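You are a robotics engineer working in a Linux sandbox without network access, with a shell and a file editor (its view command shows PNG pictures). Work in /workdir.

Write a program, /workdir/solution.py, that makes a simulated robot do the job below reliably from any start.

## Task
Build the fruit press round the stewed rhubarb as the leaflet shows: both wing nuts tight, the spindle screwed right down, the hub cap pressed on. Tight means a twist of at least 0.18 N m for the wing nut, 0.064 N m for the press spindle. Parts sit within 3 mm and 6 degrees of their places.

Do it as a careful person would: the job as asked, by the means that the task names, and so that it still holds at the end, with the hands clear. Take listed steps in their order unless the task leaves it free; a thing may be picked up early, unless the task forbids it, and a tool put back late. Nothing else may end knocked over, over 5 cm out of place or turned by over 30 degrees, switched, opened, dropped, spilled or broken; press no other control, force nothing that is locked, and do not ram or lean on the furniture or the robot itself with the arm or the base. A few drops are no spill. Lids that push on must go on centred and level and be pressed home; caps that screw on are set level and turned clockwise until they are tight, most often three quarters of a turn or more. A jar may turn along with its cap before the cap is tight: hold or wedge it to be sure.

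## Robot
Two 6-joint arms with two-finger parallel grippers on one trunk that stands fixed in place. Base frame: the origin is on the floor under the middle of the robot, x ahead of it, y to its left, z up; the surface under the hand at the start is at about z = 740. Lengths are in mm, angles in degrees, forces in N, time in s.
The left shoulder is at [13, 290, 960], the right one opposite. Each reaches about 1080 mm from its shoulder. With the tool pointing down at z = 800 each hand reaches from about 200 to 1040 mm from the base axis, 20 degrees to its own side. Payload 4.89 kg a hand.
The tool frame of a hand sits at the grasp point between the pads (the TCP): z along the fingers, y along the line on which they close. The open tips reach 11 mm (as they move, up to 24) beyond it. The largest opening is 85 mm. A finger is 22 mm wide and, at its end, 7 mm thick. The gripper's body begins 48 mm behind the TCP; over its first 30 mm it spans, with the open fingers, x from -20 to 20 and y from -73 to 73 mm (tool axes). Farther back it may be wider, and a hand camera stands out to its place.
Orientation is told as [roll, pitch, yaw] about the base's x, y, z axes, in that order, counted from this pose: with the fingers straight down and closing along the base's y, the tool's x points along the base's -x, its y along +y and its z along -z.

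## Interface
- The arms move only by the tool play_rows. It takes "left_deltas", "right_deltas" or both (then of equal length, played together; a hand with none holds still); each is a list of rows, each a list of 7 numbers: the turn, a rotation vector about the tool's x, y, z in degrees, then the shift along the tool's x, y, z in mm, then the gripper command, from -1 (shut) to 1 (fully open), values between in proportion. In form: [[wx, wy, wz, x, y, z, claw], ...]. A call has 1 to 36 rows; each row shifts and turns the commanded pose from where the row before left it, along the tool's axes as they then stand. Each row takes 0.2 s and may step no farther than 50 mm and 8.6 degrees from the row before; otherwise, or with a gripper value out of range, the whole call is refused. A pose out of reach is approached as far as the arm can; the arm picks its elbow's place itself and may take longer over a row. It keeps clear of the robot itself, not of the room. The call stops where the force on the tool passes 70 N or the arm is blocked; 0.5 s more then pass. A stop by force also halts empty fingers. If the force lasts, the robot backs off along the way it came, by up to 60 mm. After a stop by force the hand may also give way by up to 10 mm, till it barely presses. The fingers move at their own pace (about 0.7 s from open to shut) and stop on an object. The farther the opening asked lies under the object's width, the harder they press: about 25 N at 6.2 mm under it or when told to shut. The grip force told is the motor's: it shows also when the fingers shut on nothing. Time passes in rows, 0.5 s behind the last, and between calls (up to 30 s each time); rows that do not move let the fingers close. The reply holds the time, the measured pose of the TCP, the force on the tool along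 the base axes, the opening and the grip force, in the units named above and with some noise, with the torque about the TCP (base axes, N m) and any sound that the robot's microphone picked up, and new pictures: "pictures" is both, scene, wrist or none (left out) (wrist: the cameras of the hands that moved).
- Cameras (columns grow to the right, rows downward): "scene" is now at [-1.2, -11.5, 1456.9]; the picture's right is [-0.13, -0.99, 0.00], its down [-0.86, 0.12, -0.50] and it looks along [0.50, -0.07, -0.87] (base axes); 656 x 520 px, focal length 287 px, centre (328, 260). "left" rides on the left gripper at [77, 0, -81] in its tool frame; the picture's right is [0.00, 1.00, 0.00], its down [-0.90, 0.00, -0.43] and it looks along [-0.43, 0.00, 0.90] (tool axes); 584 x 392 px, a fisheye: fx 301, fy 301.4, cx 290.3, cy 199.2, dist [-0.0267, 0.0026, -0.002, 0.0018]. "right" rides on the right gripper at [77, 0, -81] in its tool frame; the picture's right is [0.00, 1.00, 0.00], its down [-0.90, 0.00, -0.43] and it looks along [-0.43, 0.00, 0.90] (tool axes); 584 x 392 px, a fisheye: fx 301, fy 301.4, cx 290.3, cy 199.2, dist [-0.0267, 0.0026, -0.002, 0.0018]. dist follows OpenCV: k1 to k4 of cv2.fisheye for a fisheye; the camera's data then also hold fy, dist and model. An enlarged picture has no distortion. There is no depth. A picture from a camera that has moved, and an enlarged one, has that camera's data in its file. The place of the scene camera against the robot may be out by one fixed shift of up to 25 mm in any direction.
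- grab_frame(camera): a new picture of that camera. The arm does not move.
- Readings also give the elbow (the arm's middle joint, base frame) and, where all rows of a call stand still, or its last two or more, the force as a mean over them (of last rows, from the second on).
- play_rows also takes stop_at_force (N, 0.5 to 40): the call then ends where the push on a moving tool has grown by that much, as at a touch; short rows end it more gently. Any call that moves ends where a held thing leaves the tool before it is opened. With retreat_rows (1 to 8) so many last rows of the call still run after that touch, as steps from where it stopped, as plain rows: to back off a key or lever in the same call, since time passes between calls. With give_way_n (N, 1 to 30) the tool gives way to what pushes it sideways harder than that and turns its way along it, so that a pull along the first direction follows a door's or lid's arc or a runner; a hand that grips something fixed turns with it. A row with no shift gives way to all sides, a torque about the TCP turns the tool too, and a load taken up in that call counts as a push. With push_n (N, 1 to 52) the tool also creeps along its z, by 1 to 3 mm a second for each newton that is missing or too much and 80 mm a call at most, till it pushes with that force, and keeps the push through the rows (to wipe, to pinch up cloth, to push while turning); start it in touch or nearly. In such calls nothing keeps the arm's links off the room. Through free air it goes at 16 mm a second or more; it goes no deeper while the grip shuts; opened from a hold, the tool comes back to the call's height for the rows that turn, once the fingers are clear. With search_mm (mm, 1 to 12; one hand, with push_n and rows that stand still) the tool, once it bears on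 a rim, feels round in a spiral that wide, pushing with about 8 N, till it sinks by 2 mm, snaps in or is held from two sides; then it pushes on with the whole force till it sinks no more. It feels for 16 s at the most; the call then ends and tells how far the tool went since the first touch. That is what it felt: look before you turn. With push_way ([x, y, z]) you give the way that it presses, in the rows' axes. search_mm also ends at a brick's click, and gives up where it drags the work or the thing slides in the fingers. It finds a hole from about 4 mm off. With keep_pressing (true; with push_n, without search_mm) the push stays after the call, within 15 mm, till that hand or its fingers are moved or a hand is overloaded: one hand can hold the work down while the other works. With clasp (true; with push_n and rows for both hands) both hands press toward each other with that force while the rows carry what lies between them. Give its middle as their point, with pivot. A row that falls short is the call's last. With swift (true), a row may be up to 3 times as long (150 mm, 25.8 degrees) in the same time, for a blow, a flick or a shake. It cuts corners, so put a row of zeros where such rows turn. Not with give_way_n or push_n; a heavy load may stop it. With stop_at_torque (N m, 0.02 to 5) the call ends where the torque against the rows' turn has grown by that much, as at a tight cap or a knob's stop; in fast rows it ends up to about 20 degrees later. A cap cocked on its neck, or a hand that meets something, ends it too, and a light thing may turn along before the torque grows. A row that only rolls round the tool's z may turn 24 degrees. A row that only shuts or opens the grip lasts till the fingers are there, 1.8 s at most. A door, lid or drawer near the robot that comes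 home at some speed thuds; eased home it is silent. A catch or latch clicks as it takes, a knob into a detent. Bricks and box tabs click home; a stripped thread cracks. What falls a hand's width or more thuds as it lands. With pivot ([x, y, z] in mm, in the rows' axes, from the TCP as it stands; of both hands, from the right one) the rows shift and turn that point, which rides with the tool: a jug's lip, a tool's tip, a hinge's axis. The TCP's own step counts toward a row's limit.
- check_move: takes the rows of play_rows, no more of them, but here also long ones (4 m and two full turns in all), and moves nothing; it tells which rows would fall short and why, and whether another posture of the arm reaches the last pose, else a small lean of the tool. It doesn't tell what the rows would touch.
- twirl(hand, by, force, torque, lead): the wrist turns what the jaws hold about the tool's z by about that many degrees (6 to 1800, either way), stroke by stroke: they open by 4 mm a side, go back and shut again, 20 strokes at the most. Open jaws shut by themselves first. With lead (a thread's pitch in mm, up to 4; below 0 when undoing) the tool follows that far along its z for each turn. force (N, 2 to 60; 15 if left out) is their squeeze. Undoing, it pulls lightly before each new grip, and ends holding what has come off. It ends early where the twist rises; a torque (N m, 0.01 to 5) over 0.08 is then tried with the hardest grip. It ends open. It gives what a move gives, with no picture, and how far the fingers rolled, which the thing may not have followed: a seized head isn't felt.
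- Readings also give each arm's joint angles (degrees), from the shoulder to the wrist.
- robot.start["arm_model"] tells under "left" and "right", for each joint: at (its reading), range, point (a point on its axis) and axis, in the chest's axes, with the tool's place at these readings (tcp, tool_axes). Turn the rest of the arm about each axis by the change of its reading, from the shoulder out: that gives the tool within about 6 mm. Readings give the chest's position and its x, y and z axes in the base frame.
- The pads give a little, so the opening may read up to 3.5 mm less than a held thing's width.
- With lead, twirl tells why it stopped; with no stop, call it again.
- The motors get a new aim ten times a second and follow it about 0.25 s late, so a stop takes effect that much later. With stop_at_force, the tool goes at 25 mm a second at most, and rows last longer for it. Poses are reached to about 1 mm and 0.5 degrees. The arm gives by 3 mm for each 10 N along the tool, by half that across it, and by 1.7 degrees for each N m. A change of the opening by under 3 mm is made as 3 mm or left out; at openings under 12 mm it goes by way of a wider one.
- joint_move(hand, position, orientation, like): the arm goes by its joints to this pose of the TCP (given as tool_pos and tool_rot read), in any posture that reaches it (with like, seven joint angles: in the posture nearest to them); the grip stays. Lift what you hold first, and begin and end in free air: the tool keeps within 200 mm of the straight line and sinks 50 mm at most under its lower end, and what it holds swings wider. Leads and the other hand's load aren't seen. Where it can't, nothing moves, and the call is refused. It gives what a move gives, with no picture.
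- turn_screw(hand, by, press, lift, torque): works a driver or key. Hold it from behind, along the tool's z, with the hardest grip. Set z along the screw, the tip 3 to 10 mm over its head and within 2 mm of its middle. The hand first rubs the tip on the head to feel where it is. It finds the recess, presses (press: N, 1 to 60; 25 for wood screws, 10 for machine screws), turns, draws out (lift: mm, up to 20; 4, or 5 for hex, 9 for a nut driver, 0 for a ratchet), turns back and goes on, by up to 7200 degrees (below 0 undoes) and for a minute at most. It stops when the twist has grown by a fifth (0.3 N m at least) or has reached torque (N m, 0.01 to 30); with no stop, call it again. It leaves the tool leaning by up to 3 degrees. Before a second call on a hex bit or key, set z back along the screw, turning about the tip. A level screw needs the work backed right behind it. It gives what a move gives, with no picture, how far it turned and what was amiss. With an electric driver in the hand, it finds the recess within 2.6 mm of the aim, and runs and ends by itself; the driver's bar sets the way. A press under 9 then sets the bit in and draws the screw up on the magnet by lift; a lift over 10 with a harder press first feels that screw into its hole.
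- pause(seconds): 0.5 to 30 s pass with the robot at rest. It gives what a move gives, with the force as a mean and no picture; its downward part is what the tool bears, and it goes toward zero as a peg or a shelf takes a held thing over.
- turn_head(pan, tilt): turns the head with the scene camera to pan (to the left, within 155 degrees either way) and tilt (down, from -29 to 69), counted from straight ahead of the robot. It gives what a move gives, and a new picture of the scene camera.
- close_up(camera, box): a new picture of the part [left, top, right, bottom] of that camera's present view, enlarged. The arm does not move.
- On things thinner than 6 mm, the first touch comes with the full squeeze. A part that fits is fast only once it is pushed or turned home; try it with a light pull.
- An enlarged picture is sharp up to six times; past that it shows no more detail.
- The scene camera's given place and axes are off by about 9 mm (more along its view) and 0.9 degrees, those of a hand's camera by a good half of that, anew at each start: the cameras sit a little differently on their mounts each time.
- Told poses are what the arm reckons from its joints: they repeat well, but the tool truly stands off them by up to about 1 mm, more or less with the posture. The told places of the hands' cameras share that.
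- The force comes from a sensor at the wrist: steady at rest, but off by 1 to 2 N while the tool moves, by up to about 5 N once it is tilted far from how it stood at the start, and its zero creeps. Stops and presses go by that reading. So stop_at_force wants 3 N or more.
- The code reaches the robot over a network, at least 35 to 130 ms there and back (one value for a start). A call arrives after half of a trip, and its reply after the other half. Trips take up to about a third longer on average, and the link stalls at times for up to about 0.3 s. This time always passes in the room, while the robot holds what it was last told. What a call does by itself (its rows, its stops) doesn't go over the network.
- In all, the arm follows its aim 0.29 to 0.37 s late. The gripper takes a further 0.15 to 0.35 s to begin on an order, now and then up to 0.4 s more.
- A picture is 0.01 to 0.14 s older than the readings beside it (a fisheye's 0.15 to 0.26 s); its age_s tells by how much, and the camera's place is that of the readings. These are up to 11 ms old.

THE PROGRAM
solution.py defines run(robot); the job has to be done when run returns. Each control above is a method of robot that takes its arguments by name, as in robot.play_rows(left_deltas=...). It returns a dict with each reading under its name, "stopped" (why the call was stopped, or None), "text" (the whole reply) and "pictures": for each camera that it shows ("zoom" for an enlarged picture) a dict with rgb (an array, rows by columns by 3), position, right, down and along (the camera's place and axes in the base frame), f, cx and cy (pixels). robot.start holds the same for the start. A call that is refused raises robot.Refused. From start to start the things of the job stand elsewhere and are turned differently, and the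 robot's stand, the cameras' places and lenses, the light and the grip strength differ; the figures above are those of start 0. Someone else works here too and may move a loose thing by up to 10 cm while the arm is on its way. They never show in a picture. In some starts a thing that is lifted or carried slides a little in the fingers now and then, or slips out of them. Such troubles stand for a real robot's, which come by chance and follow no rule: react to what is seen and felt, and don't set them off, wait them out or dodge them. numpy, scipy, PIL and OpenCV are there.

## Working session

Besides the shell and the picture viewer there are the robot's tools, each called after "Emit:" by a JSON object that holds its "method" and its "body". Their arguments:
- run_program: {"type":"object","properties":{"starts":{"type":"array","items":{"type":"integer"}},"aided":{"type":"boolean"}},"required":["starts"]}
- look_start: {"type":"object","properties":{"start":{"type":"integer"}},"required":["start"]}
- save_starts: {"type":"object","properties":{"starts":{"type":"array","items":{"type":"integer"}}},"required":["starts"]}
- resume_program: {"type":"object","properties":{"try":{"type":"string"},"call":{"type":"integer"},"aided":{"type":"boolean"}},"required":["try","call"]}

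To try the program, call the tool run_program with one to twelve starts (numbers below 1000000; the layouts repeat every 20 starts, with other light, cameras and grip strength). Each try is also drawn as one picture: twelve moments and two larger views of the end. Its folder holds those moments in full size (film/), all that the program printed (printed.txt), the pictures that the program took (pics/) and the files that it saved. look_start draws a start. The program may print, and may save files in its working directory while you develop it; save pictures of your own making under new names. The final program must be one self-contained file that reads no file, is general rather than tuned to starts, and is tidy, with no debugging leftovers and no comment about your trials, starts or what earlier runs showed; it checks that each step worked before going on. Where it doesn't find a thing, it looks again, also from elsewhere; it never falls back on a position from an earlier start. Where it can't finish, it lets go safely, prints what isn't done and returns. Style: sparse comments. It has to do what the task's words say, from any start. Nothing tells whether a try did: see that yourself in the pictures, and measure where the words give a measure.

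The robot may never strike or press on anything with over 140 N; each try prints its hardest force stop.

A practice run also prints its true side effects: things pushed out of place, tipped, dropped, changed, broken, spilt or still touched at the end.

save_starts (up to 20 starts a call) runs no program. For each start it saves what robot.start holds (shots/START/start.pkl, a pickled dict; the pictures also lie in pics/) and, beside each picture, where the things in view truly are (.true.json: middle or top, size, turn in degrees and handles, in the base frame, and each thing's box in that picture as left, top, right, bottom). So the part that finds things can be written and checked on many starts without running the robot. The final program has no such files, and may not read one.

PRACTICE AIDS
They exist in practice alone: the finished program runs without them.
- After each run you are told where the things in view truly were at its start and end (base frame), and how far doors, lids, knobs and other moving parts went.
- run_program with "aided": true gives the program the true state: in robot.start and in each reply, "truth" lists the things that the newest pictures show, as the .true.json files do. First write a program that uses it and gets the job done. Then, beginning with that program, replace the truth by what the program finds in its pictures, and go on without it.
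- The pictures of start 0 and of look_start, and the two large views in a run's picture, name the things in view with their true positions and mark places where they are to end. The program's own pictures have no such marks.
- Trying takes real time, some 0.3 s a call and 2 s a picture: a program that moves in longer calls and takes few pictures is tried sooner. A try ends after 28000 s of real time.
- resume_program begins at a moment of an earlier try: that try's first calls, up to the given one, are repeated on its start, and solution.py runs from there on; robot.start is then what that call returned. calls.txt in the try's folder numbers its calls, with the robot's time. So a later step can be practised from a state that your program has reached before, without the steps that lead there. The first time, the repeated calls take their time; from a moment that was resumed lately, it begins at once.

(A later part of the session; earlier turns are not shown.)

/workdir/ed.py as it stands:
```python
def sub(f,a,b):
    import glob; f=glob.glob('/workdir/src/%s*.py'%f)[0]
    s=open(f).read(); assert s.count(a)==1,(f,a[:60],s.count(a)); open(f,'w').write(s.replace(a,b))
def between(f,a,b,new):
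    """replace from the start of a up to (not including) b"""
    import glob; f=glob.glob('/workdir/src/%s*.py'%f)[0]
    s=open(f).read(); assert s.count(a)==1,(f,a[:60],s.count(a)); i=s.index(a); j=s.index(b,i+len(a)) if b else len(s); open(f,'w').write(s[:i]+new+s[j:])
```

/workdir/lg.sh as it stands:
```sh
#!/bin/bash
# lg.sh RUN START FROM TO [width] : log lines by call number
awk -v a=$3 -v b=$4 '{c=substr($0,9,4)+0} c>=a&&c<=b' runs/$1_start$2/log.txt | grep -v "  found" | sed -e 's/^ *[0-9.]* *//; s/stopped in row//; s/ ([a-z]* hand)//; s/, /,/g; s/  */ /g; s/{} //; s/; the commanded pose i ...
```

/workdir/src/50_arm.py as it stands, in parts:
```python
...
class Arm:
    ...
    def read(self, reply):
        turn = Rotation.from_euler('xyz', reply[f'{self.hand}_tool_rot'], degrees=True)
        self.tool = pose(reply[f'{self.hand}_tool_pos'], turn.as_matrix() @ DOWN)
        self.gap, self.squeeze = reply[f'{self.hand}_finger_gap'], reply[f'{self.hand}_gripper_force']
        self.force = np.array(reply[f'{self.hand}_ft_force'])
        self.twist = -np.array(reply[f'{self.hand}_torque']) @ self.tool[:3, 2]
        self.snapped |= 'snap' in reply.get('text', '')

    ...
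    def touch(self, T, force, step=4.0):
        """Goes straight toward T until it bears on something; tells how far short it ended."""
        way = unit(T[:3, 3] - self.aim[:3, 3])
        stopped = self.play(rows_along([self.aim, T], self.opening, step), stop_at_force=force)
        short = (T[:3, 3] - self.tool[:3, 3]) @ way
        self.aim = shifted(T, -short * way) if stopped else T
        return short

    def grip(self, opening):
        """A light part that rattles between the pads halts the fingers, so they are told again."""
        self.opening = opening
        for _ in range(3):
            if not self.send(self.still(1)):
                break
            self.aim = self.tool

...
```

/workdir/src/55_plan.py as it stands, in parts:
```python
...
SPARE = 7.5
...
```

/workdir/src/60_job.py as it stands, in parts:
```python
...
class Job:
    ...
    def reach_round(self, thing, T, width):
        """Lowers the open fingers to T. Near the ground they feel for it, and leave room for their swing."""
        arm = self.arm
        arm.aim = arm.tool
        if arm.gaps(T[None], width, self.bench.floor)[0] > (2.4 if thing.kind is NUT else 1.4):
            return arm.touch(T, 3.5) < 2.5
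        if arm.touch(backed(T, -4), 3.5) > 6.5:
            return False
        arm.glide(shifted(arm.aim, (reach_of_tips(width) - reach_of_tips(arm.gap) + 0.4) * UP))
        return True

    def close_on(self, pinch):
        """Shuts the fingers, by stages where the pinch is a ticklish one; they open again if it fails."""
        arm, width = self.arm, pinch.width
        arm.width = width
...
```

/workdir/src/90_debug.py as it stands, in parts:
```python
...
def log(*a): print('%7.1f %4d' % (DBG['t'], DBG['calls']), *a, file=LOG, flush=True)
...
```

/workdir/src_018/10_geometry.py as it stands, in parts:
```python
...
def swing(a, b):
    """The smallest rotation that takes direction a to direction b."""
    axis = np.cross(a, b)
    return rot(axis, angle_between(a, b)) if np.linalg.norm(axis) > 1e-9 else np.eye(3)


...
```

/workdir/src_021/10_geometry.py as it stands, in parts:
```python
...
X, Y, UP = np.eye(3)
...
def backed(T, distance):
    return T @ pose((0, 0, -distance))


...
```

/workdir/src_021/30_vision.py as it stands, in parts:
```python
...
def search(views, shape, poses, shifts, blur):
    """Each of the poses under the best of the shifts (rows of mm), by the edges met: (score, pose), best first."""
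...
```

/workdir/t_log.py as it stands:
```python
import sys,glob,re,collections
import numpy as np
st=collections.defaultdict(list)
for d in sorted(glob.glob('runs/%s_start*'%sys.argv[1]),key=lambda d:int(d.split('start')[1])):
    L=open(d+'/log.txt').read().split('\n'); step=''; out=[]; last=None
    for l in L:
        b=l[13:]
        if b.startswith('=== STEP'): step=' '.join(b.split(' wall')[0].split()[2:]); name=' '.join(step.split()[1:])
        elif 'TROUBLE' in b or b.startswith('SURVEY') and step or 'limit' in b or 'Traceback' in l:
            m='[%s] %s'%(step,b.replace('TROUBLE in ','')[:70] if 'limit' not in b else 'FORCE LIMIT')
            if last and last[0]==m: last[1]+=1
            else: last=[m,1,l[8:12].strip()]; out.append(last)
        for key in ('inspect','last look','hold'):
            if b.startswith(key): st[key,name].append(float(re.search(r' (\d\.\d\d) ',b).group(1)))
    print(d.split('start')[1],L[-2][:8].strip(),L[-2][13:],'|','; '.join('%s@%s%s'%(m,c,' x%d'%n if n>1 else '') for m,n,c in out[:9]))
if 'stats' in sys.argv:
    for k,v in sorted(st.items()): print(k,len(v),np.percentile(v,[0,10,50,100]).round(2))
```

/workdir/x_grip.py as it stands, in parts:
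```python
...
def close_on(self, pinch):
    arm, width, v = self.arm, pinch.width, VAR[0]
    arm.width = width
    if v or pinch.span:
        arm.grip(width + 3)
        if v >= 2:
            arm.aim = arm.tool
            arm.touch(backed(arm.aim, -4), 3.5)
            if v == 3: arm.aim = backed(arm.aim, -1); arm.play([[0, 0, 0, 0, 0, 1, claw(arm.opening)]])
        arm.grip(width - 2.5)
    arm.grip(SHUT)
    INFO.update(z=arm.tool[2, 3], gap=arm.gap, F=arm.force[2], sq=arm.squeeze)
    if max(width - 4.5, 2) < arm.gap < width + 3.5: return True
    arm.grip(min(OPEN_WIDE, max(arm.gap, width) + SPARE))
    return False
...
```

Emit:
{"method": "run_program", "body": {"starts": [145,147,157,143,154,137,149,155]}}

```text
start 145: the program ran to its end; ended at 687 s after 455 calls; force stops 2, the hardest at 91 N; side effects: none; picture: runs/025_start145/film.png
truly, at the start (base frame, mm): juice pan middle [426.0, 161.0, 761.0], turned 100.0 degrees; press basket middle [580.0, 165.0, 786.0], turned -90.0 degrees; half-round board middle [492.0, 312.0, 764.0], turned 94.0 degrees; pressing block middle [347.0, -233.0, 759.0], turned 135.0 degrees; spacer collar middle [404.0, -497.0, 750.0], turned 170.0 degrees; thick washer middle [495.0, -230.0, 758.0], turned -90.0 degrees; half-round board middle [592.0, 318.0, 764.0], turned -72.0 degrees; pressing block middle [358.0, -441.0, 759.0], turned 4.0 degrees; spacer collar middle [575.0, -450.0, 761.0], turned 157.0 degrees; thick washer middle [495.0, -290.0, 758.0], turned -90.0 degrees; pressure pad middle [378.0, -329.0, 756.0], turned 94.0 degrees; cross beam middle [616.0, -44.0, 759.0], turned 106.0 degrees; hand wheel middle [585.0, -340.0, 759.0], turned -90.0 degrees; wing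 nut middle [456.0, -346.0, 757.0], turned 146.0 degrees; wing nut middle [478.0, -443.0, 757.0], turned -155.0 degrees; press spindle middle [553.0, -224.0, 764.0], turned 68.0 degrees
truly, at the end (base frame, mm): juice pan middle [426.0, 161.0, 761.0], turned 100.0 degrees; press basket middle [580.0, 165.0, 786.0], turned -90.0 degrees; half-round board middle [492.0, 312.0, 764.0], turned 94.0 degrees; pressing block middle [347.0, -233.0, 759.0], turned 135.0 degrees; spacer collar middle [404.0, -497.0, 750.0], turned 170.0 degrees; thick washer middle [422.0, -287.0, 750.0], turned -57.0 degrees; half-round board middle [592.0, 318.0, 764.0], turned -72.0 degrees; pressing block middle [358.0, -441.0, 759.0], turned 4.0 degrees; spacer collar middle [575.0, -450.0, 761.0], turned 157.0 degrees; thick washer middle [495.0, -290.0, 758.0], turned -90.0 degrees; pressure pad middle [378.0, -329.0, 756.0], turned 94.0 degrees; cross beam middle [616.0, -44.0, 759.0], turned 106.0 degrees; hand wheel middle [585.0, -340.0, 759.0], turned -90.0 degrees; wing nut middle [541.0, -192.0, 762.0], turned 24.0 degrees; wing nut middle [470.0, -431.0, 757.0], turned -140.0 degrees; press spindle middle [553.0, -220.0, 763.0], turned 94.0 degrees

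start 147: the program ran to its end; ended at 438 s after 301 calls; force stops 0; side effects: none; picture: runs/025_start147/film.png
truly, at the start (base frame, mm): juice pan middle [303.0, 216.0, 761.0], turned -172.0 degrees; press basket middle [480.0, 215.0, 786.0], turned -90.0 degrees; half-round board middle [382.0, 362.0, 764.0], turned -142.0 degrees; pressing block middle [319.0, -232.0, 759.0], turned 109.0 degrees; spacer collar middle [201.0, -138.0, 750.0], turned -90.0 degrees; thick washer middle [395.0, -180.0, 758.0], turned -90.0 degrees; half-round board middle [493.0, 334.0, 764.0], turned 118.0 degrees; pressing block middle [271.0, -419.0, 759.0], turned -90.0 degrees; spacer collar middle [357.0, -347.0, 761.0], turned 92.0 degrees; thick washer middle [395.0, -240.0, 758.0], turned -90.0 degrees; pressure pad middle [226.0, -256.0, 756.0], turned -155.0 degrees; cross beam middle [504.0, 17.0, 759.0], turned -111.0 degrees; hand wheel middle [514.0, -311.0, 759.0], turned -161.0 degrees; wing nut middle [409.0, -323.0, 757.0], turned -42.0 degrees; wing nut middle [341.0, -444.0, 748.0], turned -90.0 degrees; press spindle middle [482.0, -233.0, 764.0], turned -17.0 degrees
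truly, at the end (base frame, mm): juice pan middle [303.0, 216.0, 761.0], turned -172.0 degrees; press basket middle [480.0, 215.0, 786.0], turned -90.0 degrees; half-round board middle [382.0, 362.0, 764.0], turned -142.0 degrees; pressing block middle [319.0, -232.0, 759.0], turned 109.0 degrees; spacer collar middle [201.0, -138.0, 750.0], turned -90.0 degrees; thick washer middle [441.0, -398.0, 750.0], turned -163.0 degrees; half-round board middle [493.0, 334.0, 764.0], turned 118.0 degrees; pressing block middle [271.0, -419.0, 759.0], turned -90.0 degrees; spacer collar middle [305.0, -368.0, 761.0], turned 93.0 degrees; thick washer middle [395.0, -240.0, 758.0], turned -90.0 degrees; pressure pad middle [226.0, -256.0, 756.0], turned -155.0 degrees; cross beam middle [504.0, 17.0, 759.0], turned -111.0 degrees; hand wheel middle [514.0, -311.0, 759.0], turned -161.0 degrees; wing nut middle [407.0, -321.0, 757.0], turned -42.0 degrees; wing nut middle [341.0, -444.0, 748.0], turned -90.0 degrees; press spindle middle [481.0, -235.0, 764.0], turned -106.0 degrees

start 157: the program ran to its end; ended at 379 s after 226 calls; force stops 0; side effects: none; picture: runs/025_start157/film.png
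truly, at the start (base frame, mm): juice pan middle [465.0, 165.0, 761.0], turned -90.0 degrees; press basket middle [630.0, 165.0, 786.0], turned -90.0 degrees; half-round board middle [455.0, 298.0, 764.0], turned 0.0 degrees; pressing block middle [373.0, -236.0, 759.0], turned -29.0 degrees; spacer collar middle [465.0, -284.0, 761.0], turned -163.0 degrees; thick washer middle [545.0, -230.0, 758.0], turned -90.0 degrees; half-round board middle [599.0, 315.0, 764.0], turned 125.0 degrees; pressing block middle [562.0, -500.0, 750.0], turned -103.0 degrees; spacer collar middle [641.0, -380.0, 761.0], turned 98.0 degrees; thick washer middle [545.0, -290.0, 758.0], turned -90.0 degrees; pressure pad middle [381.0, -327.0, 756.0], turned 114.0 degrees; cross beam middle [650.0, -60.0, 759.0], turned -90.0 degrees; hand wheel middle [427.0, -495.0, 755.0], turned -89.0 degrees; wing nut middle [591.0, -316.0, 757.0], turned 87.0 degrees; wing nut middle [507.0, -339.0, 757.0], turned -76.0 degrees; press spindle middle [650.0, -278.0, 764.0], turned 26.0 degrees
truly, at the end (base frame, mm): juice pan middle [465.0, 165.0, 761.0], turned -90.0 degrees; press basket middle [630.0, 165.0, 786.0], turned -90.0 degrees; half-round board middle [455.0, 298.0, 764.0], turned 0.0 degrees; pressing block middle [373.0, -236.0, 759.0], turned -29.0 degrees; spacer collar middle [465.0, -284.0, 761.0], turned -163.0 degrees; thick washer middle [554.0, -378.0, 750.0], turned -117.0 degrees; half-round board middle [599.0, 315.0, 764.0], turned 125.0 degrees; pressing block middle [562.0, -500.0, 750.0], turned -103.0 degrees; spacer collar middle [641.0, -380.0, 761.0], turned 98.0 degrees; thick washer middle [545.0, -290.0, 758.0], turned -90.0 degrees; pressure pad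 middle [381.0, -327.0, 756.0], turned 114.0 degrees; cross beam middle [650.0, -60.0, 759.0], turned -90.0 degrees; hand wheel middle [427.0, -495.0, 755.0], turned -89.0 degrees; wing nut middle [591.0, -313.0, 757.0], turned 87.0 degrees; wing nut middle [509.0, -351.0, 757.0], turned -52.0 degrees; press spindle middle [649.0, -276.0, 764.0], turned 111.0 degrees

start 143: the program ran to its end; ended at 654 s after 433 calls; force stops 0; side effects: none; picture: runs/025_start143/film.png
truly, at the start (base frame, mm): juice pan middle [615.0, 165.0, 761.0], turned -90.0 degrees; press basket middle [780.0, 165.0, 786.0], turned -90.0 degrees; half-round board middle [605.0, 299.0, 764.0], turned 0.0 degrees; pressing block middle [528.0, -226.0, 759.0], turned 101.0 degrees; spacer collar middle [555.0, -493.0, 752.0], turned 82.0 degrees; thick washer middle [695.0, -230.0, 758.0], turned -90.0 degrees; half-round board middle [711.0, 316.0, 764.0], turned -108.0 degrees; pressing block middle [538.0, -328.0, 759.0], turned -67.0 degrees; spacer collar middle [614.0, -363.0, 761.0], turned -160.0 degrees; thick washer middle [695.0, -290.0, 758.0], turned -90.0 degrees; pressure pad middle [797.0, -502.0, 747.0], turned -65.0 degrees; cross beam middle [800.0, -60.0, 759.0], turned -90.0 degrees; hand wheel middle [811.0, -338.0, 759.0], turned -7.0 degrees; wing nut middle [625.0, -284.0, 757.0], turned -127.0 degrees; wing nut middle [621.0, -433.0, 757.0], turned -80.0 degrees; press spindle middle [750.0, -236.0, 764.0], turned 57.0 degrees
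truly, at the end (base frame, mm): juice pan middle [615.0, 165.0, 761.0], turned -90.0 degrees; press basket middle [780.0, 165.0, 786.0], turned -90.0 degrees; half-round board middle [605.0, 299.0, 764.0], turned 0.0 degrees; pressing block middle [528.0, -226.0, 759.0], turned 101.0 degrees; spacer collar middle [555.0, -493.0, 752.0], turned 82.0 degrees; thick washer middle [746.0, -385.0, 750.0], turned -115.0 degrees; half-round board middle [711.0, 316.0, 764.0], turned -108.0 degrees; pressing block middle [538.0, -328.0, 759.0], turned -67.0 degrees; spacer collar middle [614.0, -363.0, 761.0], turned -160.0 degrees; thick washer middle [695.0, -290.0, 758.0], turned -90.0 degrees; pressure pad middle [797.0, -502.0, 747.0], turned -65.0 degrees; cross beam middle [800.0, -60.0, 759.0], turned -90.0 degrees; hand wheel middle [811.0, -338.0, 759.0], turned -7.0 degrees; wing nut middle [623.0, -286.0, 757.0], turned -127.0 degrees; wing nut middle [620.0, -459.0, 756.0], turned -39.0 degrees; press spindle middle [748.0, -234.0, 764.0], turned 146.0 degrees

start 154: the program ran to its end; ended at 1138 s after 639 calls; force stops 0; side effects: none; picture: runs/025_start154/film.png
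truly, at the start (base frame, mm): juice pan middle [365.0, 115.0, 761.0], turned -90.0 degrees; press basket middle [544.0, 125.0, 786.0], turned 20.0 degrees; half-round board middle [355.0, 249.0, 764.0], turned 0.0 degrees; pressing block middle [284.0, -276.0, 759.0], turned 104.0 degrees; spacer collar middle [299.0, -498.0, 761.0], turned 136.0 degrees; thick washer middle [445.0, -280.0, 758.0], turned -90.0 degrees; half-round board middle [485.0, 249.0, 764.0], turned 0.0 degrees; pressing block middle [386.0, -472.0, 759.0], turned 103.0 degrees; spacer collar middle [278.0, -413.0, 761.0], turned 154.0 degrees; thick washer middle [445.0, -340.0, 758.0], turned -90.0 degrees; pressure pad middle [335.0, -407.0, 756.0], turned -90.0 degrees; cross beam middle [550.0, -110.0, 759.0], turned -90.0 degrees; hand wheel middle [535.0, -390.0, 759.0], turned -90.0 degrees; wing nut middle [442.0, -414.0, 757.0], turned 59.0 degrees; wing nut middle [381.0, -533.0, 749.0], turned 18.0 degrees; press spindle middle [495.0, -307.0, 764.0], turned 161.0 degrees
truly, at the end (base frame, mm): juice pan middle [365.0, 115.0, 761.0], turned -90.0 degrees; press basket middle [544.0, 125.0, 786.0], turned 20.0 degrees; half-round board middle [355.0, 249.0, 764.0], turned 0.0 degrees; pressing block middle [284.0, -276.0, 759.0], turned 104.0 degrees; spacer collar middle [299.0, -498.0, 761.0], turned 136.0 degrees; thick washer middle [563.0, -486.0, 750.0], turned -128.0 degrees; half-round board middle [485.0, 249.0, 764.0], turned 0.0 degrees; pressing block middle [386.0, -472.0, 759.0], turned 103.0 degrees; spacer collar middle [278.0, -413.0, 761.0], turned 154.0 degrees; thick washer middle [445.0, -340.0, 758.0], turned -90.0 degrees; pressure pad middle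 [335.0, -407.0, 756.0], turned -90.0 degrees; cross beam middle [550.0, -110.0, 759.0], turned -90.0 degrees; hand wheel middle [535.0, -390.0, 759.0], turned -90.0 degrees; wing nut middle [451.0, -415.0, 757.0], turned 42.0 degrees; wing nut middle [381.0, -533.0, 749.0], turned 18.0 degrees; press spindle middle [495.0, -307.0, 764.0], turned 161.0 degrees

start 137: the program ran to its end; ended at 694 s after 467 calls; force stops 1, the hardest at 70 N; side effects: none; picture: runs/025_start137/film.png
truly, at the start (base frame, mm): juice pan middle [465.0, 165.0, 761.0], turned -90.0 degrees; press basket middle [630.0, 165.0, 786.0], turned -90.0 degrees; half-round board middle [455.0, 298.0, 764.0], turned 0.0 degrees; pressing block middle [373.0, -236.0, 759.0], turned -29.0 degrees; spacer collar middle [465.0, -284.0, 761.0], turned -163.0 degrees; thick washer middle [545.0, -230.0, 758.0], turned -90.0 degrees; half-round board middle [599.0, 315.0, 764.0], turned 125.0 degrees; pressing block middle [562.0, -500.0, 750.0], turned -103.0 degrees; spacer collar middle [641.0, -380.0, 761.0], turned 98.0 degrees; thick washer middle [545.0, -290.0, 758.0], turned -90.0 degrees; pressure pad middle [381.0, -327.0, 756.0], turned 114.0 degrees; cross beam middle [650.0, -60.0, 759.0], turned -90.0 degrees; hand wheel middle [427.0, -495.0, 755.0], turned -89.0 degrees; wing nut middle [591.0, -316.0, 757.0], turned 87.0 degrees; wing nut middle [507.0, -339.0, 757.0], turned -76.0 degrees; press spindle middle [650.0, -278.0, 764.0], turned 26.0 degrees
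truly, at the end (base frame, mm): juice pan middle [465.0, 165.0, 761.0], turned -90.0 degrees; press basket middle [630.0, 165.0, 786.0], turned -90.0 degrees; half-round board middle [455.0, 298.0, 764.0], turned 0.0 degrees; pressing block middle [373.0, -236.0, 759.0], turned -29.0 degrees; spacer collar middle [465.0, -284.0, 761.0], turned -163.0 degrees; thick washer middle [564.0, -395.0, 750.0], turned -111.0 degrees; half-round board middle [599.0, 315.0, 764.0], turned 125.0 degrees; pressing block middle [562.0, -500.0, 750.0], turned -103.0 degrees; spacer collar middle [641.0, -380.0, 761.0], turned 98.0 degrees; thick washer middle [545.0, -290.0, 758.0], turned -90.0 degrees; pressure pad middle [381.0, -327.0, 756.0], turned 114.0 degrees; cross beam middle [650.0, -60.0, 759.0], turned -90.0 degrees; hand wheel middle [427.0, -495.0, 755.0], turned -89.0 degrees; wing nut middle [591.0, -313.0, 757.0], turned 87.0 degrees; wing nut middle [532.0, -324.0, 760.0], turned -22.0 degrees; press spindle middle [649.0, -276.0, 764.0], turned 111.0 degrees

start 149: the program ran to its end; ended at 608 s after 413 calls; force stops 0; side effects: none; picture: runs/025_start149/film.png
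truly, at the start (base frame, mm): juice pan middle [315.0, 115.0, 761.0], turned -90.0 degrees; press basket middle [480.0, 115.0, 786.0], turned -90.0 degrees; half-round board middle [305.0, 249.0, 764.0], turned 0.0 degrees; pressing block middle [244.0, -276.0, 759.0], turned -59.0 degrees; spacer collar middle [227.0, -483.0, 761.0], turned 172.0 degrees; thick washer middle [395.0, -280.0, 758.0], turned -90.0 degrees; half-round board middle [538.0, 222.0, 764.0], turned -171.0 degrees; pressing block middle [307.0, -390.0, 759.0], turned 12.0 degrees; spacer collar middle [417.0, -461.0, 761.0], turned 167.0 degrees; thick washer middle [395.0, -340.0, 758.0], turned -90.0 degrees; pressure pad middle [338.0, -550.0, 747.0], turned -71.0 degrees; cross beam middle [500.0, -110.0, 759.0], turned -90.0 degrees; hand wheel middle [485.0, -390.0, 759.0], turned -90.0 degrees; wing nut middle [370.0, -405.0, 760.0], turned -90.0 degrees; wing nut middle [461.0, -547.0, 748.0], turned 85.0 degrees; press spindle middle [490.0, -290.0, 797.0], turned -90.0 degrees
truly, at the end (base frame, mm): juice pan middle [315.0, 115.0, 761.0], turned -90.0 degrees; press basket middle [480.0, 115.0, 786.0], turned -90.0 degrees; half-round board middle [305.0, 249.0, 764.0], turned 0.0 degrees; pressing block middle [244.0, -276.0, 759.0], turned -59.0 degrees; spacer collar middle [227.0, -483.0, 761.0], turned 172.0 degrees; thick washer middle [525.0, -471.0, 750.0], turned -100.0 degrees; half-round board middle [538.0, 222.0, 764.0], turned -171.0 degrees; pressing block middle [307.0, -390.0, 759.0], turned 12.0 degrees; spacer collar middle [417.0, -461.0, 761.0], turned 167.0 degrees; thick washer middle [395.0, -340.0, 758.0], turned -90.0 degrees; pressure pad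 middle [338.0, -550.0, 747.0], turned -71.0 degrees; cross beam middle [500.0, -110.0, 759.0], turned -90.0 degrees; hand wheel middle [485.0, -390.0, 759.0], turned -90.0 degrees; wing nut middle [370.0, -405.0, 760.0], turned -90.0 degrees; wing nut middle [461.0, -547.0, 748.0], turned 85.0 degrees; press spindle middle [490.0, -290.0, 797.0], turned -90.0 degrees

start 155: the program ran to its end; ended at 927 s after 623 calls; force stops 0; side effects: none; picture: runs/025_start155/film.png
truly, at the start (base frame, mm): juice pan middle [335.0, 232.0, 761.0], turned -177.0 degrees; press basket middle [561.0, 179.0, 786.0], turned -180.0 degrees; half-round board middle [468.0, 357.0, 764.0], turned -102.0 degrees; pressing block middle [277.0, -183.0, 759.0], turned 35.0 degrees; spacer collar middle [301.0, -379.0, 761.0], turned 95.0 degrees; thick washer middle [445.0, -180.0, 758.0], turned -90.0 degrees; half-round board middle [577.0, 344.0, 764.0], turned -19.0 degrees; pressing block middle [292.0, -283.0, 759.0], turned -65.0 degrees; spacer collar middle [490.0, -181.0, 761.0], turned -179.0 degrees; thick washer middle [445.0, -240.0, 758.0], turned -90.0 degrees; pressure pad middle [493.0, -450.0, 747.0], turned 145.0 degrees; cross beam middle [509.0, -38.0, 759.0], turned 89.0 degrees; hand wheel middle [535.0, -290.0, 759.0], turned -90.0 degrees; wing nut middle [412.0, -261.0, 757.0], turned -91.0 degrees; wing nut middle [463.0, -363.0, 757.0], turned -121.0 degrees; press spindle middle [558.0, -103.0, 764.0], turned -105.0 degrees
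truly, at the end (base frame, mm): juice pan middle [335.0, 232.0, 761.0], turned -177.0 degrees; press basket middle [561.0, 179.0, 786.0], turned -179.0 degrees; half-round board middle [468.0, 357.0, 764.0], turned -102.0 degrees; pressing block middle [277.0, -183.0, 759.0], turned 35.0 degrees; spacer collar middle [301.0, -379.0, 761.0], turned 95.0 degrees; thick washer middle [353.0, -226.0, 750.0], turned -106.0 degrees; half-round board middle [577.0, 344.0, 764.0], turned -19.0 degrees; pressing block middle [292.0, -283.0, 759.0], turned -65.0 degrees; spacer collar middle [490.0, -181.0, 761.0], turned -179.0 degrees; thick washer middle [445.0, -240.0, 758.0], turned -90.0 degrees; pressure pad middle [493.0, -450.0, 747.0], turned 145.0 degrees; cross beam middle [509.0, -38.0, 759.0], turned 89.0 degrees; hand wheel middle [535.0, -290.0, 759.0], turned -90.0 degrees; wing nut middle [382.0, -283.0, 757.0], turned -112.0 degrees; wing nut middle [471.0, -382.0, 757.0], turned 123.0 degrees; press spindle middle [555.0, -102.0, 764.0], turned 166.0 degrees
```

```bash
cd /workdir; cat > t_res.py <<'EOF'
import re,glob,sys,collections
R=collections.defaultdict(list)
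for d in sorted(glob.glob('runs/%s_start*/log.txt'%sys.argv[1])):
    for l in open(d):
        if 'RESULT' in l:
            w=l.split('RESULT')[1].split()
            m=re.search(r'RESULT \w+ \d (.*) roll (\S+) z (\S+) gap (\S+) F (\S+) sq (\S+)',l)
            R[w[0],w[1]].append('%s:%s z%s g%s F%s'%(d[-11:-8],m[1][:14],m[3][1:],m[4],m[5])+(' r'+m[2] if w[0]=='nut' else ''))
for k in sorted(R): print(k,sum(':ok' in x for x in R[k]),'/',len(R[k]),' | '.join(R[k] if len(sys.argv)>2 else [x for x in R[k] if ':ok' not in x]))
EOF
python3 t_res.py 025 all; grep -c check: runs/025*/log.txt | tr '\n' ' '; grep -h "TROUBLE" runs/025*/log.txt | sed 's/.*TROUBLE//' | cut -c1-90 | sed 's/row [0-9]*//' | sort | uniq -c
```

```text
('her', '0') 8 / 20 137:ok23.7 z74.2 g23.7 F2 | 137:MISS z76.2 g0.0 F4 | 137:ok22.8 z74.1 g22.8 F1 | 143:ok24.0 z73.2 g24.0 F1 | 143:ok24.0 z73.2 g24.0 F0 | 143:DROP z73.1 g24.0 F0 | 145:MISS z78.0 g0.0 F-0 | 145:MISS z75.9 g0.0 F2 | 145:MISS z75.9 g0.0 F0 | 147:MISS z76.0 g0.0 F13 | 147:ok22.9 z73.6 g22.9 F0 | 149:MISS z75.2 g0.0 F7 | 149:DROP z73.2 g23.9 F2 | 149:ok22.8 z72.9 g22.8 F1 | 154:MISS z76.1 g0.0 F1 | 154:DROP z73.7 g22.7 F0 | 155:ok22.8 z73.5 g22.8 F0 | 155:ok22.8 z73.3 g22.8 F1 | 155:DROP z73.4 g22.8 F1 | 157:DROP z73.7 g23.7 F1
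('her', '1') 12 / 16 137:MISS z76.3 g0.0 F3 | 137:ok22.8 z74.2 g22.8 F1 | 137:MISS z76.6 g0.0 F0 | 143:ok22.7 z73.0 g22.7 F-0 | 143:ok22.7 z73.0 g22.7 F0 | 145:MISS z76.3 g0.0 F0 | 145:ok22.9 z73.7 g22.9 F0 | 145:ok22.9 z73.3 g22.9 F0 | 147:MISS z76.1 g0.0 F0 | 147:ok22.9 z73.8 g22.9 F-0 | 149:ok22.8 z73.1 g22.8 F1 | 149:ok22.8 z73.1 g22.8 F1 | 149:ok22.8 z73.1 g22.8 F0 | 154:ok23.0 z74.0 g23.0 F1 | 155:ok22.8 z73.3 g22.8 F1 | 155:ok22.8 z73.2 g22.8 F1
('her', '2') 16 / 16 137:ok22.8 z73.7 g22.8 F1 | 137:ok22.8 z73.7 g22.8 F1 | 137:ok22.8 z73.6 g22.8 F0 | 143:ok24.0 z72.7 g24.0 F0 | 143:ok24.0 z72.6 g24.0 F0 | 145:ok23.5 z73.1 g23.5 F0 | 145:ok22.9 z73.1 g22.9 F0 | 145:ok22.9 z73.1 g22.9 F-0 | 147:ok22.9 z73.3 g22.9 F0 | 147:ok22.9 z73.3 g22.9 F-0 | 149:ok22.8 z72.7 g22.8 F1 | 149:ok22.8 z72.8 g22.8 F1 | 149:ok22.8 z72.4 g22.8 F1 | 154:ok22.7 z73.2 g23.0 F0 | 155:ok22.8 z72.9 g22.8 F1 | 155:ok22.8 z73.1 g22.8 F2
('her', '3') 15 / 16 137:ok22.8 z73.5 g22.8 F4 | 137:ok22.8 z73.6 g22.8 F3 | 137:ok22.8 z73.5 g22.8 F3 | 143:ok22.7 z72.6 g22.7 F3 | 143:ok24.0 z72.4 g24.0 F3 | 145:ok23.5 z73.0 g23.5 F3 | 145:ok22.9 z72.8 g22.9 F3 | 145:ok22.9 z73.0 g22.9 F10 | 147:ok22.9 z73.2 g22.9 F4 | 147:DROP z73.0 g22.9 F3 | 149:ok22.8 z72.3 g22.8 F4 | 149:ok22.8 z72.2 g22.8 F3 | 149:ok22.8 z72.5 g22.8 F3 | 154:ok22.7 z73.4 g22.7 F3 | 155:ok22.8 z72.9 g22.8 F4 | 155:ok22.8 z72.8 g22.8 F4
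('nut', '0') 9 / 13 137:ok41.2 z72.8 g41.2 F0 r18 | 143:ok41.3 z71.9 g41.3 F3 r19 | 145:DROP z71.9 g41.1 F1 r-19 | 154:ok41.0 z71.7 g41.0 F-0 r17 | 154:MISS z80.9 g26.6 F22 r14 | 154:ok41.0 z72.3 g41.0 F0 r17 | 154:ok41.0 z72.1 g41.0 F0 r16 | 154:ok41.0 z71.6 g41.0 F0 r16 | 155:DROP z71.4 g40.8 F1 r19 | 155:ok41.2 z71.4 g41.2 F1 r-18 | 155:ok41.2 z71.4 g41.2 F2 r-18 | 155:DROP z71.4 g41.2 F2 r-18 | 157:ok41.2 z72.3 g41.2 F3 r18
('nut', '2') 10 / 13 137:MISS z73.6 g0.0 F6 r16 | 143:ok40.8 z71.4 g40.8 F2 r18 | 145:DROP z71.2 g41.1 F4 r-15 | 154:ok41.0 z71.7 g41.0 F3 r15 | 154:ok41.0 z71.8 g41.0 F1 r16 | 154:ok41.0 z71.7 g41.0 F4 r16 | 154:ok41.0 z71.6 g41.0 F4 r16 | 154:ok41.0 z71.7 g41.0 F4 r16 | 155:ok41.2 z71.4 g41.2 F1 r-17 | 155:ok41.2 z71.3 g41.2 F5 r-18 | 155:ok41.2 z71.4 g41.2 F5 r-18 | 157:ok40.8 z71.7 g41.2 F4 r18 | 157:DROP z71.7 g41.2 F3 r19
('nut', '3') 8 / 9 143:DROP z71.1 g41.3 F5 r18 | 154:ok41.0 z71.6 g41.0 F2 r13 | 154:ok41.0 z71.5 g41.0 F3 r16 | 154:ok40.7 z71.7 g41.0 F13 r16 | 154:ok41.0 z71.6 g41.0 F10 r16 | 155:ok41.2 z71.5 g41.2 F4 r-18 | 155:ok41.2 z71.3 g41.2 F7 r-18 | 155:ok41.2 z71.6 g41.2 F7 r-17 | 157:ok41.2 z71.6 g41.2 F11 r18
runs/025_start137/log.txt:0 runs/025_start143/log.txt:0 runs/025_start145/log.txt:0 runs/025_start147/log.txt:0 runs/025_start149/log.txt:0 runs/025_start154/log.txt:0 runs/025_start155/log.txt:0 runs/025_start157/log.txt:0       3  in pick : stopped in  (right hand): the held thing left the tool; the commanded pose
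     11  in pick : the fingers missed the washer
      2  in pick : the fingers missed the wing nut
```

```bash
cd /workdir && for s in 145 137; do grep -B3 -A1 "limit" runs/025_start$s/log.txt | cut -c1-200; done; for s in 147 157 149; do grep "RESULT\|inspect\|SURVEY\|END\|plan" runs/025_start$s/log.txt | tail -7 | cut -c1-150; echo; done
```

```text
  173.3   96      . r 3 {} [424.7, -277.0, 789.7] [0.4, 0.0, 0.2] F [0.1, 0.3, 0.3] T [-0.05, 0.02, 0.0] gap 31.7 0.1  
  175.3   97      . r 6 {'stop_at_force': 3.5} [424.7, -277.0, 772.6] [-0.1, 0.0, -0.3] F [0.0, 0.0, 0.8] T [0.0, -0.07, 0.0] gap 31.7 0.1 STOP stopped in row 6 (right hand): the force on the tool cha
  176.6   98      . r 3 {} [424.8, -276.9, 773.5] [-0.1, 0.0, -0.3] F [-0.3, 0.8, 0.1] T [-0.1, -0.04, 0.0] gap 31.7 0.0  
  178.5   99      . r 1 {} [424.5, -277.2, 776.1] [-0.2, 0.1, -0.4] F [-1.1, 0.1, 5.9] T [-0.01, -0.02, -0.01] gap 0.0 19.8 STOP stopped in row 1 (right hand): the force on the tool passed its limit a
  179.1  100      . r 1 {} [423.5, -277.1, 777.7] [-0.1, 0.0, -0.3] F [0.1, 0.5, 0.1] T [-0.06, 0.01, -0.01] gap 0.0 23.9 STOP stopped in row 1 (right hand): the held thing left the tool; the commande
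--
  424.0  296      . r 3 {} [423.2, -295.7, 790.5] [-0.1, 0.1, 15.5] F [-0.4, -0.2, 0.5] T [0.03, -0.05, 0.01] gap 31.2 0.1  
  426.0  297      . r 6 {'stop_at_force': 3.5} [423.9, -294.9, 772.3] [-0.1, 0.1, 15.0] F [-0.6, 0.7, 0.9] T [-0.1, -0.1, 0.01] gap 31.2 0.1 STOP stopped in row 6 (right hand): the force on the tool c
  427.3  298      . r 3 {} [424.0, -295.0, 773.6] [-0.1, 0.1, 15.0] F [-0.4, 0.4, 0.1] T [-0.05, -0.05, 0.0] gap 31.2 0.0  
  428.7  299      . r 1 {} [423.3, -295.0, 776.0] [0.4, -0.1, 15.0] F [0.0, 0.8, 0.9] T [-0.07, -0.07, 0.0] gap 0.0 22.8 STOP stopped in row 1 (right hand): the force on the tool passed its limit at 7
  429.6  300      . r 1 {} [423.1, -295.1, 775.9] [0.3, -0.1, 15.0] F [-0.5, 0.7, 0.1] T [-0.09, -0.07, -0.01] gap 0.0 22.6  
  220.2  124      . r 6 {'stop_at_force': 3.5} [555.4, -399.0, 772.8] [-0.1, -0.3, -75.4] F [-0.2, 0.8, 1.7] T [-0.11, -0.03, 0.01] gap 32.0 0.0 STOP stopped in row 6 (right hand): the force on the to
  221.5  125      . r 3 {} [554.4, -398.7, 773.9] [-0.1, -0.3, -75.4] F [0.3, 0.5, 1.2] T [-0.06, 0.04, 0.0] gap 32.0 0.0  
  222.9  126      . r 1 {} [554.4, -398.7, 773.9] [-0.1, -0.3, -75.4] F [0.1, 0.5, 0.9] T [-0.06, 0.01, 0.01] gap 27.2 0.0  
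  224.5  127      . r 1 {} [554.6, -398.7, 776.7] [-0.3, -0.2, -75.4] F [0.2, 0.5, 3.4] T [0.0, 0.23, 0.0] gap 18.5 0.1 STOP stopped in row 1 (right hand): the force on the tool passed its limit at 70
  226.1  128      . r 1 {} [555.4, -398.6, 776.3] [-0.3, -0.2, -75.4] F [0.5, 0.8, 3.6] T [-0.04, 0.16, 0.0] gap 21.2 0.3  
  383.4  264 RESULT her 2 ok22.9 roll -0 z 773.3 gap 22.9 F -0 sq 31
  389.0  270 inspect washer 0.96 [ 441.3 -397.6  749.6] tilt 0.8 yaw -0.8 moved 0.5 0.7 miss 400.1 -24.2 29.2 roll 0
  389.0  270 plan right pinch [0.  0.  1.5] facing 5 lean 0 depth 1.3 aside 0 washer [ 441.3 -397.6  773.8] tilt 180.0 yaw 164.2
  411.5  288 RESULT her 3 DROP roll 0 z 773.0 gap 22.9 F 3 sq 31
  422.4  295 inspect wing nut 0.93 [ 351.9 -444.   747.4] tilt 90.1 yaw -90.0 moved 1.4 0.9 miss 433.6 -38.6 90.2 roll -1
  437.6  301 inspect wing nut 0.84 [ 414.5 -313.4  756.7] tilt 90.1 yaw -42.4 moved 2.7 14.2 miss 318.9 -29.1 91.0 roll 14
  437.6  301 END done 0 wall 743 cpu 88

  281.8  168 plan right pinch [ 0.  0. 17.] facing 1 lean 0 depth 1.3 aside 0 wing nut [ 499.8 -338.9  772.3] tilt 180.0 yaw -166.5
  322.5  193 RESULT nut 3 ok41.2 roll 18 z 771.6 gap 41.2 F 11 sq 37
  333.1  199 inspect wing nut 0.94 [ 580.  -312.2  757.5] tilt 90.5 yaw 87.2 moved 3.0 18.6 miss 272.8 -27.7 90.5 roll -18
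  345.1  205 inspect wing nut 0.97 [ 516.2 -335.3  757.2] tilt 89.7 yaw -76.6 moved 1.5 0.8 miss 278.8 -27.9 90.7 roll 19
  345.1  205 plan right pinch [ 0.  0. 17.] facing 1 lean 0 depth 1.3 aside 0 wing nut [ 499.6 -339.2  771.9] tilt 180.0 yaw -166.6
  378.9  226 RESULT nut 2 DROP roll 19 z 771.7 gap 41.2 F 3 sq 39
  378.9  226 END done 0 wall 661 cpu 105

  527.4  354 plan right pinch [0.  0.  1.5] facing 9 lean 0 depth 1.3 aside 0 washer [ 524.2 -470.6  773.4] tilt 180.0 yaw -135.5
  563.5  377 RESULT her 2 ok22.8 roll 1 z 772.4 gap 22.8 F 1 sq 21
  570.0  383 inspect washer 0.96 [ 524.4 -471.   748.5] tilt 1.2 yaw -0.7 moved 1.5 1.0 miss 405.3 -24.3 29.3 roll 1
  570.0  383 plan right pinch [0.  0.  1.5] facing 9 lean 0 depth 1.3 aside 0 washer [ 524.3 -471.   773.4] tilt 180.0 yaw -135.7
  602.0  407 RESULT her 3 ok22.8 roll 1 z 772.5 gap 22.8 F 3 sq 21
  608.0  413 inspect wing nut 0.99 [ 449.7 -545.6  747.5] tilt 89.7 yaw 83.9 moved 0.9 1.5 miss 453.4 -37.3 89.8 roll -0
  608.0  413 END done 0 wall 1114 cpu 93
```

```bash
cd /workdir && python3 - <<'EOF'
import re,glob
for d in sorted(glob.glob('runs/025_start*/log.txt')):
    L=open(d).read().split('\n')
    for i,l in enumerate(L):
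        if 'RESULT nut' in l and 'DROP' in l:
            j=max(k for k in range(i) if 'last look' in L[k]); out=[]
            t0=None
            for x in L[j:i]:
                m=re.search(r'^ *([\d.]+) .*\. r (\d+) (\{.*\}) \[(.*?)\] \[(.*?)\].* gap ([\d.]+) ([\d.]+)(.*)',x)
                if m and (t0 or float(m[7])>5):
                    t0=t0 or float(m[1]); r=re.search(r'row (\d+)',m[8])
                    out.append('%.0fs n%s z%s p%s g%s/%s %s'%(float(m[1])-t0,m[2],m[4].split(', ')[2][:3],m[5].split(', ')[1],m[6],m[7][:2],'STOP'+r[1] if r else ''))
                    if 'left the' in m[8]: break
                elif 'hold' in x: out.append(re.sub(' +',' ',x[13:x.index('gap')]))
            print(d[-11:-8],' | '.join(out))
EOF
```

```text
143 0s n1 z771 p-0.1 g41.3/32  | 1s n1 z771 p-0.1 g41.3/31  | 3s n5 z794 p0.0 g41.3/32  | hold 0.94 shift [-0.1 -0.5 -0.2] turn [0.1 0.1 0.2]  | 5s n22 z823 p1.4 g0.0/17 STOP4
145 0s n1 z771 p0.3 g41.1/29  | 1s n1 z771 p0.3 g41.1/28  | 3s n5 z796 p0.3 g41.1/29  | hold 0.95 shift [0.1 0. 0.4] turn [ 0.3 -0. -0.7]  | 5s n15 z813 p15.9 g20.9/1. STOP5
145 hold 0.95 shift [-0.2 0. -0.5] turn [-0.5 1.1 0. ] 
155 0s n1 z771 p0.1 g40.8/19  | 2s n5 z796 p0.1 g40.8/19  | hold 0.94 shift [ 0. -0.1 0. ] turn [ 0.1 0.3 -0. ]  | 7s n19 z813 p64.0 g40.8/19  | 8s n5 z793 p63.9 g40.8/19  | 12s n18 z825 p14.2 g25.6/1. STOP13
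155 0s n1 z771 p0.1 g41.2/19  | 2s n5 z796 p0.1 g41.2/19  | hold 0.96 shift [-0.1 -0. -0.1] turn [-0.4 -0.4 -0.2]  | 4s n13 z811 p23.1 g1.6/2. STOP6
157 0s n1 z771 p0.1 g41.2/36  | 1s n1 z771 p0.0 g41.2/38 STOP1
```

```bash
cd /workdir && cat > e.py <<'EOF'
from ed import *
sub('60','''Near the ground they feel for it, and leave room for their swing."""''','''They swing down as they shut, so near the ground they feel for it twice."""''')
sub('60',"""+ 0.4) * UP))
        return True
""","""+ 0.4) * UP))
        arm.grip(width + 3)
        arm.aim = arm.tool
        arm.touch(backed(arm.aim, -4), 3.5)
        return True
""")
sub('60',"""        arm.width = width
        for opening in (width + 3, width - 2.5) if pinch.span else ():
            arm.grip(opening)
        if not pinch.span or""","""        arm.width, ticklish = width, pinch.span or arm.opening < width + SPARE
        for opening in (width + 3, width - 2.5) if ticklish else ():
            arm.grip(opening)
        if not ticklish or""")
EOF
python3 e.py; awk 'length>120' src/[1-6]*.py; grep -h -B2 "gap 2[234]\.. [123][0-9]\.. *$" runs/025_start1{49,55}/log.txt | grep " r 1 {}" | sed 's/.*gap//' | sort | uniq -c | awk '{printf "%s:%s/%s ",$1,$2,$3}'; echo; python3 t_log.py 021 | cut -c1-700
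```

```text
1:22.8/1.5 1:22.8/1.9 2:22.8/2.3 1:22.8/2.4 3:22.8/2.5 1:22.8/2.7 2:22.8/2.8 1:22.8/20.3 1:22.8/20.5 1:22.8/20.6 5:22.8/20.7 3:22.8/20.9 2:22.8/21.0 1:22.8/21.1 1:22.8/21.2 1:22.8/21.3 2:22.8/21.6 1:22.8/22.1 1:22.8/22.4 1:22.8/3.0 1:22.8/3.3 1:22.8/3.5 1:23.9/21.6 1:23.9/21.9 1:24.0/22.1 2:26.8/0.0 1:26.8/0.1 1:26.8/0.2 1:26.9/0.0 1:27.1/0.0 1:27.1/0.1 1:27.1/0.2 1:27.6/0.0 1:27.6/0.1 
140 2184.2 END done 4 wall 3145 cpu 968 | [4 pressing block] SURVEY@569 x16; [4 pressing block] survey : looking over the table again does not help@2132; [4 pressing block] SURVEY@2213; [4 pressing block] survey : looking over the table again does not help@2213; [4 pressing block] fit_part : looking over the table again does not help@2213
141 1806.1 END done 17 wall 2927 cpu 235 | [6 pressure pad] pick : the pressure pad has moved@254; [13 wing nut] pick : the fingers missed the wing nut@686
143 1716.2 END done 17 wall 2828 cpu 214 | [3 half-round board] pick : stopped in row 5 (left hand): the held thing left the tool; the@165
145 1729.8 END done 17 wall 2709 cpu 232 | [0 juice pan] put : stopped in row 4 (left hand): the held thing left the tool; the @75; [13 wing nut] put : stopped in row 8 (right hand): the held thing left the tool; the@647
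146 1667.3 END done 17 wall 2648 cpu 220 | 
147 1926.0 END done 17 wall 3212 cpu 272 | [13 wing nut] put : stopped in row 17 (right hand): the held thing left the tool; th@659; [13 wing nut] SURVEY@666
149 2249.5 END done 17 wall 3402 cpu 369 | [12 wing nut] pick : the fingers missed the wing nut@455 x8; [13 wing nut] pick : the fingers missed the wing nut@807 x12; [13 wing nut] fit_part : the fingers missed the wing nut@1101
150 1898.0 END done 17 wall 3199 cpu 237 | 
154 2012.4 END done 17 wall 3262 cpu 247 | [11 washer] put : stopped in row 1 (right hand): the held thing left the tool; the@449; [11 washer] pick : the fingers missed the washer@473 x2
155 2981.7 END done 14 wall 4486 cpu 563 | [7 spacer collar] pick : the fingers missed the spacer collar@288; [12 wing nut] pick : the fingers missed the wing nut@461 x14; [12 wing nut] fit_part : the fingers missed the wing nut@764; [13 wing nut] pick : the fingers missed the wing nut@794 x13; [13 wing nut] fit_part : the fingers missed the wing nut@1081; [14 spindle] pick : stopped in row 7 (right hand): the held thing left the tool; th@1121; [14 spindle] start_thread : the spindle did not catch its thread@1153; [14 spindle] lower : the spindle does not go down@1164 x3; [14 spindle] start_thread : the spindle did not catch its thread@1272
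157 1886.4 END done 17 wall 2990 cpu 265 | [13 wing nut] put : stopped in row 15 (right hand): the held thing left the tool; th@662; [14 spindle] pick : stopped in row 5 (right hand): the held thing left the tool; th@929; [14 spindle] lower : the spindle does not go down@945
158 1899.6 END done 17 wall 3104 cpu 264 | [4 pressing block] put : stopped in row 6 (right hand): the held thing left the tool; the@202; [13 wing nut] pick : stopped in row 5 (right hand): the held thing left the tool; th@663
```

```bash
cd /workdir && ./lg.sh 021 157 921 975 175 | grep -v "^[0-9]* \. [lr] [0-9]* \[.*gap [0-9.]* 0\.[0-9] $" | sed 's/ T \[[^]]*\]//' | head -60
```

```text
921 inspect spindle 0.98 [ 640.5 -238.9 748.9] tilt 0.2 yaw -165.1 moved 0.3 0.4 miss 234.0 -155.6 0.2 roll 0
921 - pick right
921 plan right pinch [ 0. 0. 58.] facing 7 lean 0 depth 7 aside 0 spindle [ 640.7 -238.9 823.7] tilt 180.0 yaw 29.9
924 last look 0.96 [ 640.6 -239. 749. ] tilt 0.1 yaw -165.1 moved 0.2 0.1
926 . r 11 {force: 3.5} [640.4,-239.0,824.4] [-0.2,-0.2,-150.3] F [-0.3,0.0,0.3] gap 38.0 0.0 
927 . r 1 [640.4,-239.1,824.2] [-0.2,-0.2,-149.8] F [-0.4,-0.3,0.0] gap 29.6 38.7 
928 . r 7 [640.4,-239.0,862.1] [-0.2,-0.2,-149.8] F [-0.3,0.0,-2.2] gap 10.0 38.8 STOP 5: the held thing left the tool
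929 . r 1 [640.4,-239.0,862.1] [-0.2,-0.2,-149.8] F [-0.2,0.1,-2.3] gap 10.0 39.1 
929 TROUBLE in pick : 5: the held thing left the tool
929 - recover right
930 . r 5 [640.2,-239.1,886.9] [-0.2,-0.2,-149.8] F [-0.2,0.1,-2.1] gap 10.0 38.9 
930 - put right
932 . r 5 [640.6,-240.3,873.4] [-0.2,-0.2,-149.8] F [-0.1,0.0,-1.7] gap 10.0 38.3 
933 hold 0.56 shift [-3.4 0.1 12.4] turn [ 0.6 -25.4 0.1] gap 10.0
935 . r 8 [626.1,-243.0,903.0] [0.6,25.2,-164.4] F [-1.3,-2.1,-1.1] gap 10.0 38.3 
936 . r 5 [626.6,-243.3,883.3] [0.6,25.2,-164.3] F [-1.4,-2.1,-0.8] gap 10.0 39.2 
937 hold 0.59 shift [-2.8 -0.3 15.8] turn [ 0.3 12.4 0.1] gap 10.0
939 . r 6 [633.4,-241.1,901.5] [0.8,12.7,-164.7] F [-0.9,-0.7,-2.1] gap 10.0 38.7 
940 hold 0.58 shift [-0. 0. 0.1] turn [ 0.1 -0.4 0. ] gap 10.0
940 - lower right
941 . r 3 [633.6,-240.9,895.2] [1.0,13.2,-164.1] F [-1.1,-1.0,-1.3] gap 10.0 38.9 
942 . r 3 [633.6,-240.0,889.3] [0.5,13.3,-164.7] F [-1.1,-1.4,-1.4] gap 10.0 38.5 
943 . r 11 {force: 5} [633.9,-239.7,882.5] [0.5,13.4,-164.7] F [-0.6,-1.2,0.8] gap 9.6 38.5 STOP 4: the force on the tool changed by as much as was asked; 
944 . r 2 {push_n: 10,search_mm: 4,push_way: [-0.23174790349415733,-0.008488963233156187,0.9727388378847063]} [634.5,-242.9,880.4] [0.5,13.7,-161.7] F [-2.0,-0.6,3.9] T [0.27,
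945 . r 9 {force: 5} [634.5,-243.2,880.3] [0.7,13.7,-161.7] F [-0.8,-1.2,0.0] gap 9.6 38.8 STOP 2: the force on the tool changed by as much as was asked; t
945 TROUBLE in lower : the spindle does not go down
945 - set_down right
946 . r 36 {force: 4} [634.4,-243.1,880.3] [0.6,13.8,-161.7] F [-0.6,-0.9,0.2] gap 9.6 38.1 STOP 2: the force on the tool changed by as much as was asked; 
962 inspect spindle 0.79 [ 618.9 -168.1 763.7] tilt 90.1 yaw -50.5 moved 77.5 142.8 miss 166.3 -188.3 90.1 roll 0
962 - pick right
962 plan right pinch [ 0. 0. 58.] facing 0 lean 48 depth 3 aside 0 spindle [ 562.2 -214.7 777.9] tilt 132.0 yaw 39.5
966 last look 0.75 [ 618.9 -168.4 764.1] tilt 90.1 yaw -50.6 moved 0.4 0.1
968 . r 10 {force: 3.5} [562.4,-215.3,777.3] [0.0,48.1,-140.5] F [-3.1,-3.6,0.2] gap 37.6 0.0 
969 . r 1 [562.5,-215.4,777.3] [0.0,48.1,-140.6] F [-3.1,-3.3,0.1] gap 29.6 38.7 
970 . r 6 [562.7,-214.9,812.2] [0.0,48.0,-140.6] F [-2.9,-3.5,-2.0] gap 29.6 38.8 
971 hold 0.81 shift [-0.2 0.5 0.5] turn [ 0.1 0.1 -0.1] gap 29.6
971 - put right
973 . r 30 [582.3,-274.3,930.7] [0.2,-42.5,29.9] F [-2.8,-3.5,-1.6] gap 29.6 38.4 
974 . r 6 [629.0,-247.4,871.5] [0.1,-42.3,29.9] F [-2.6,-3.5,-1.2] gap 29.6 39.0 
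975 hold 0.73 shift [-0.5 0. 2.7] turn [-0.4 -8.2 0.3] gap 29.6
```

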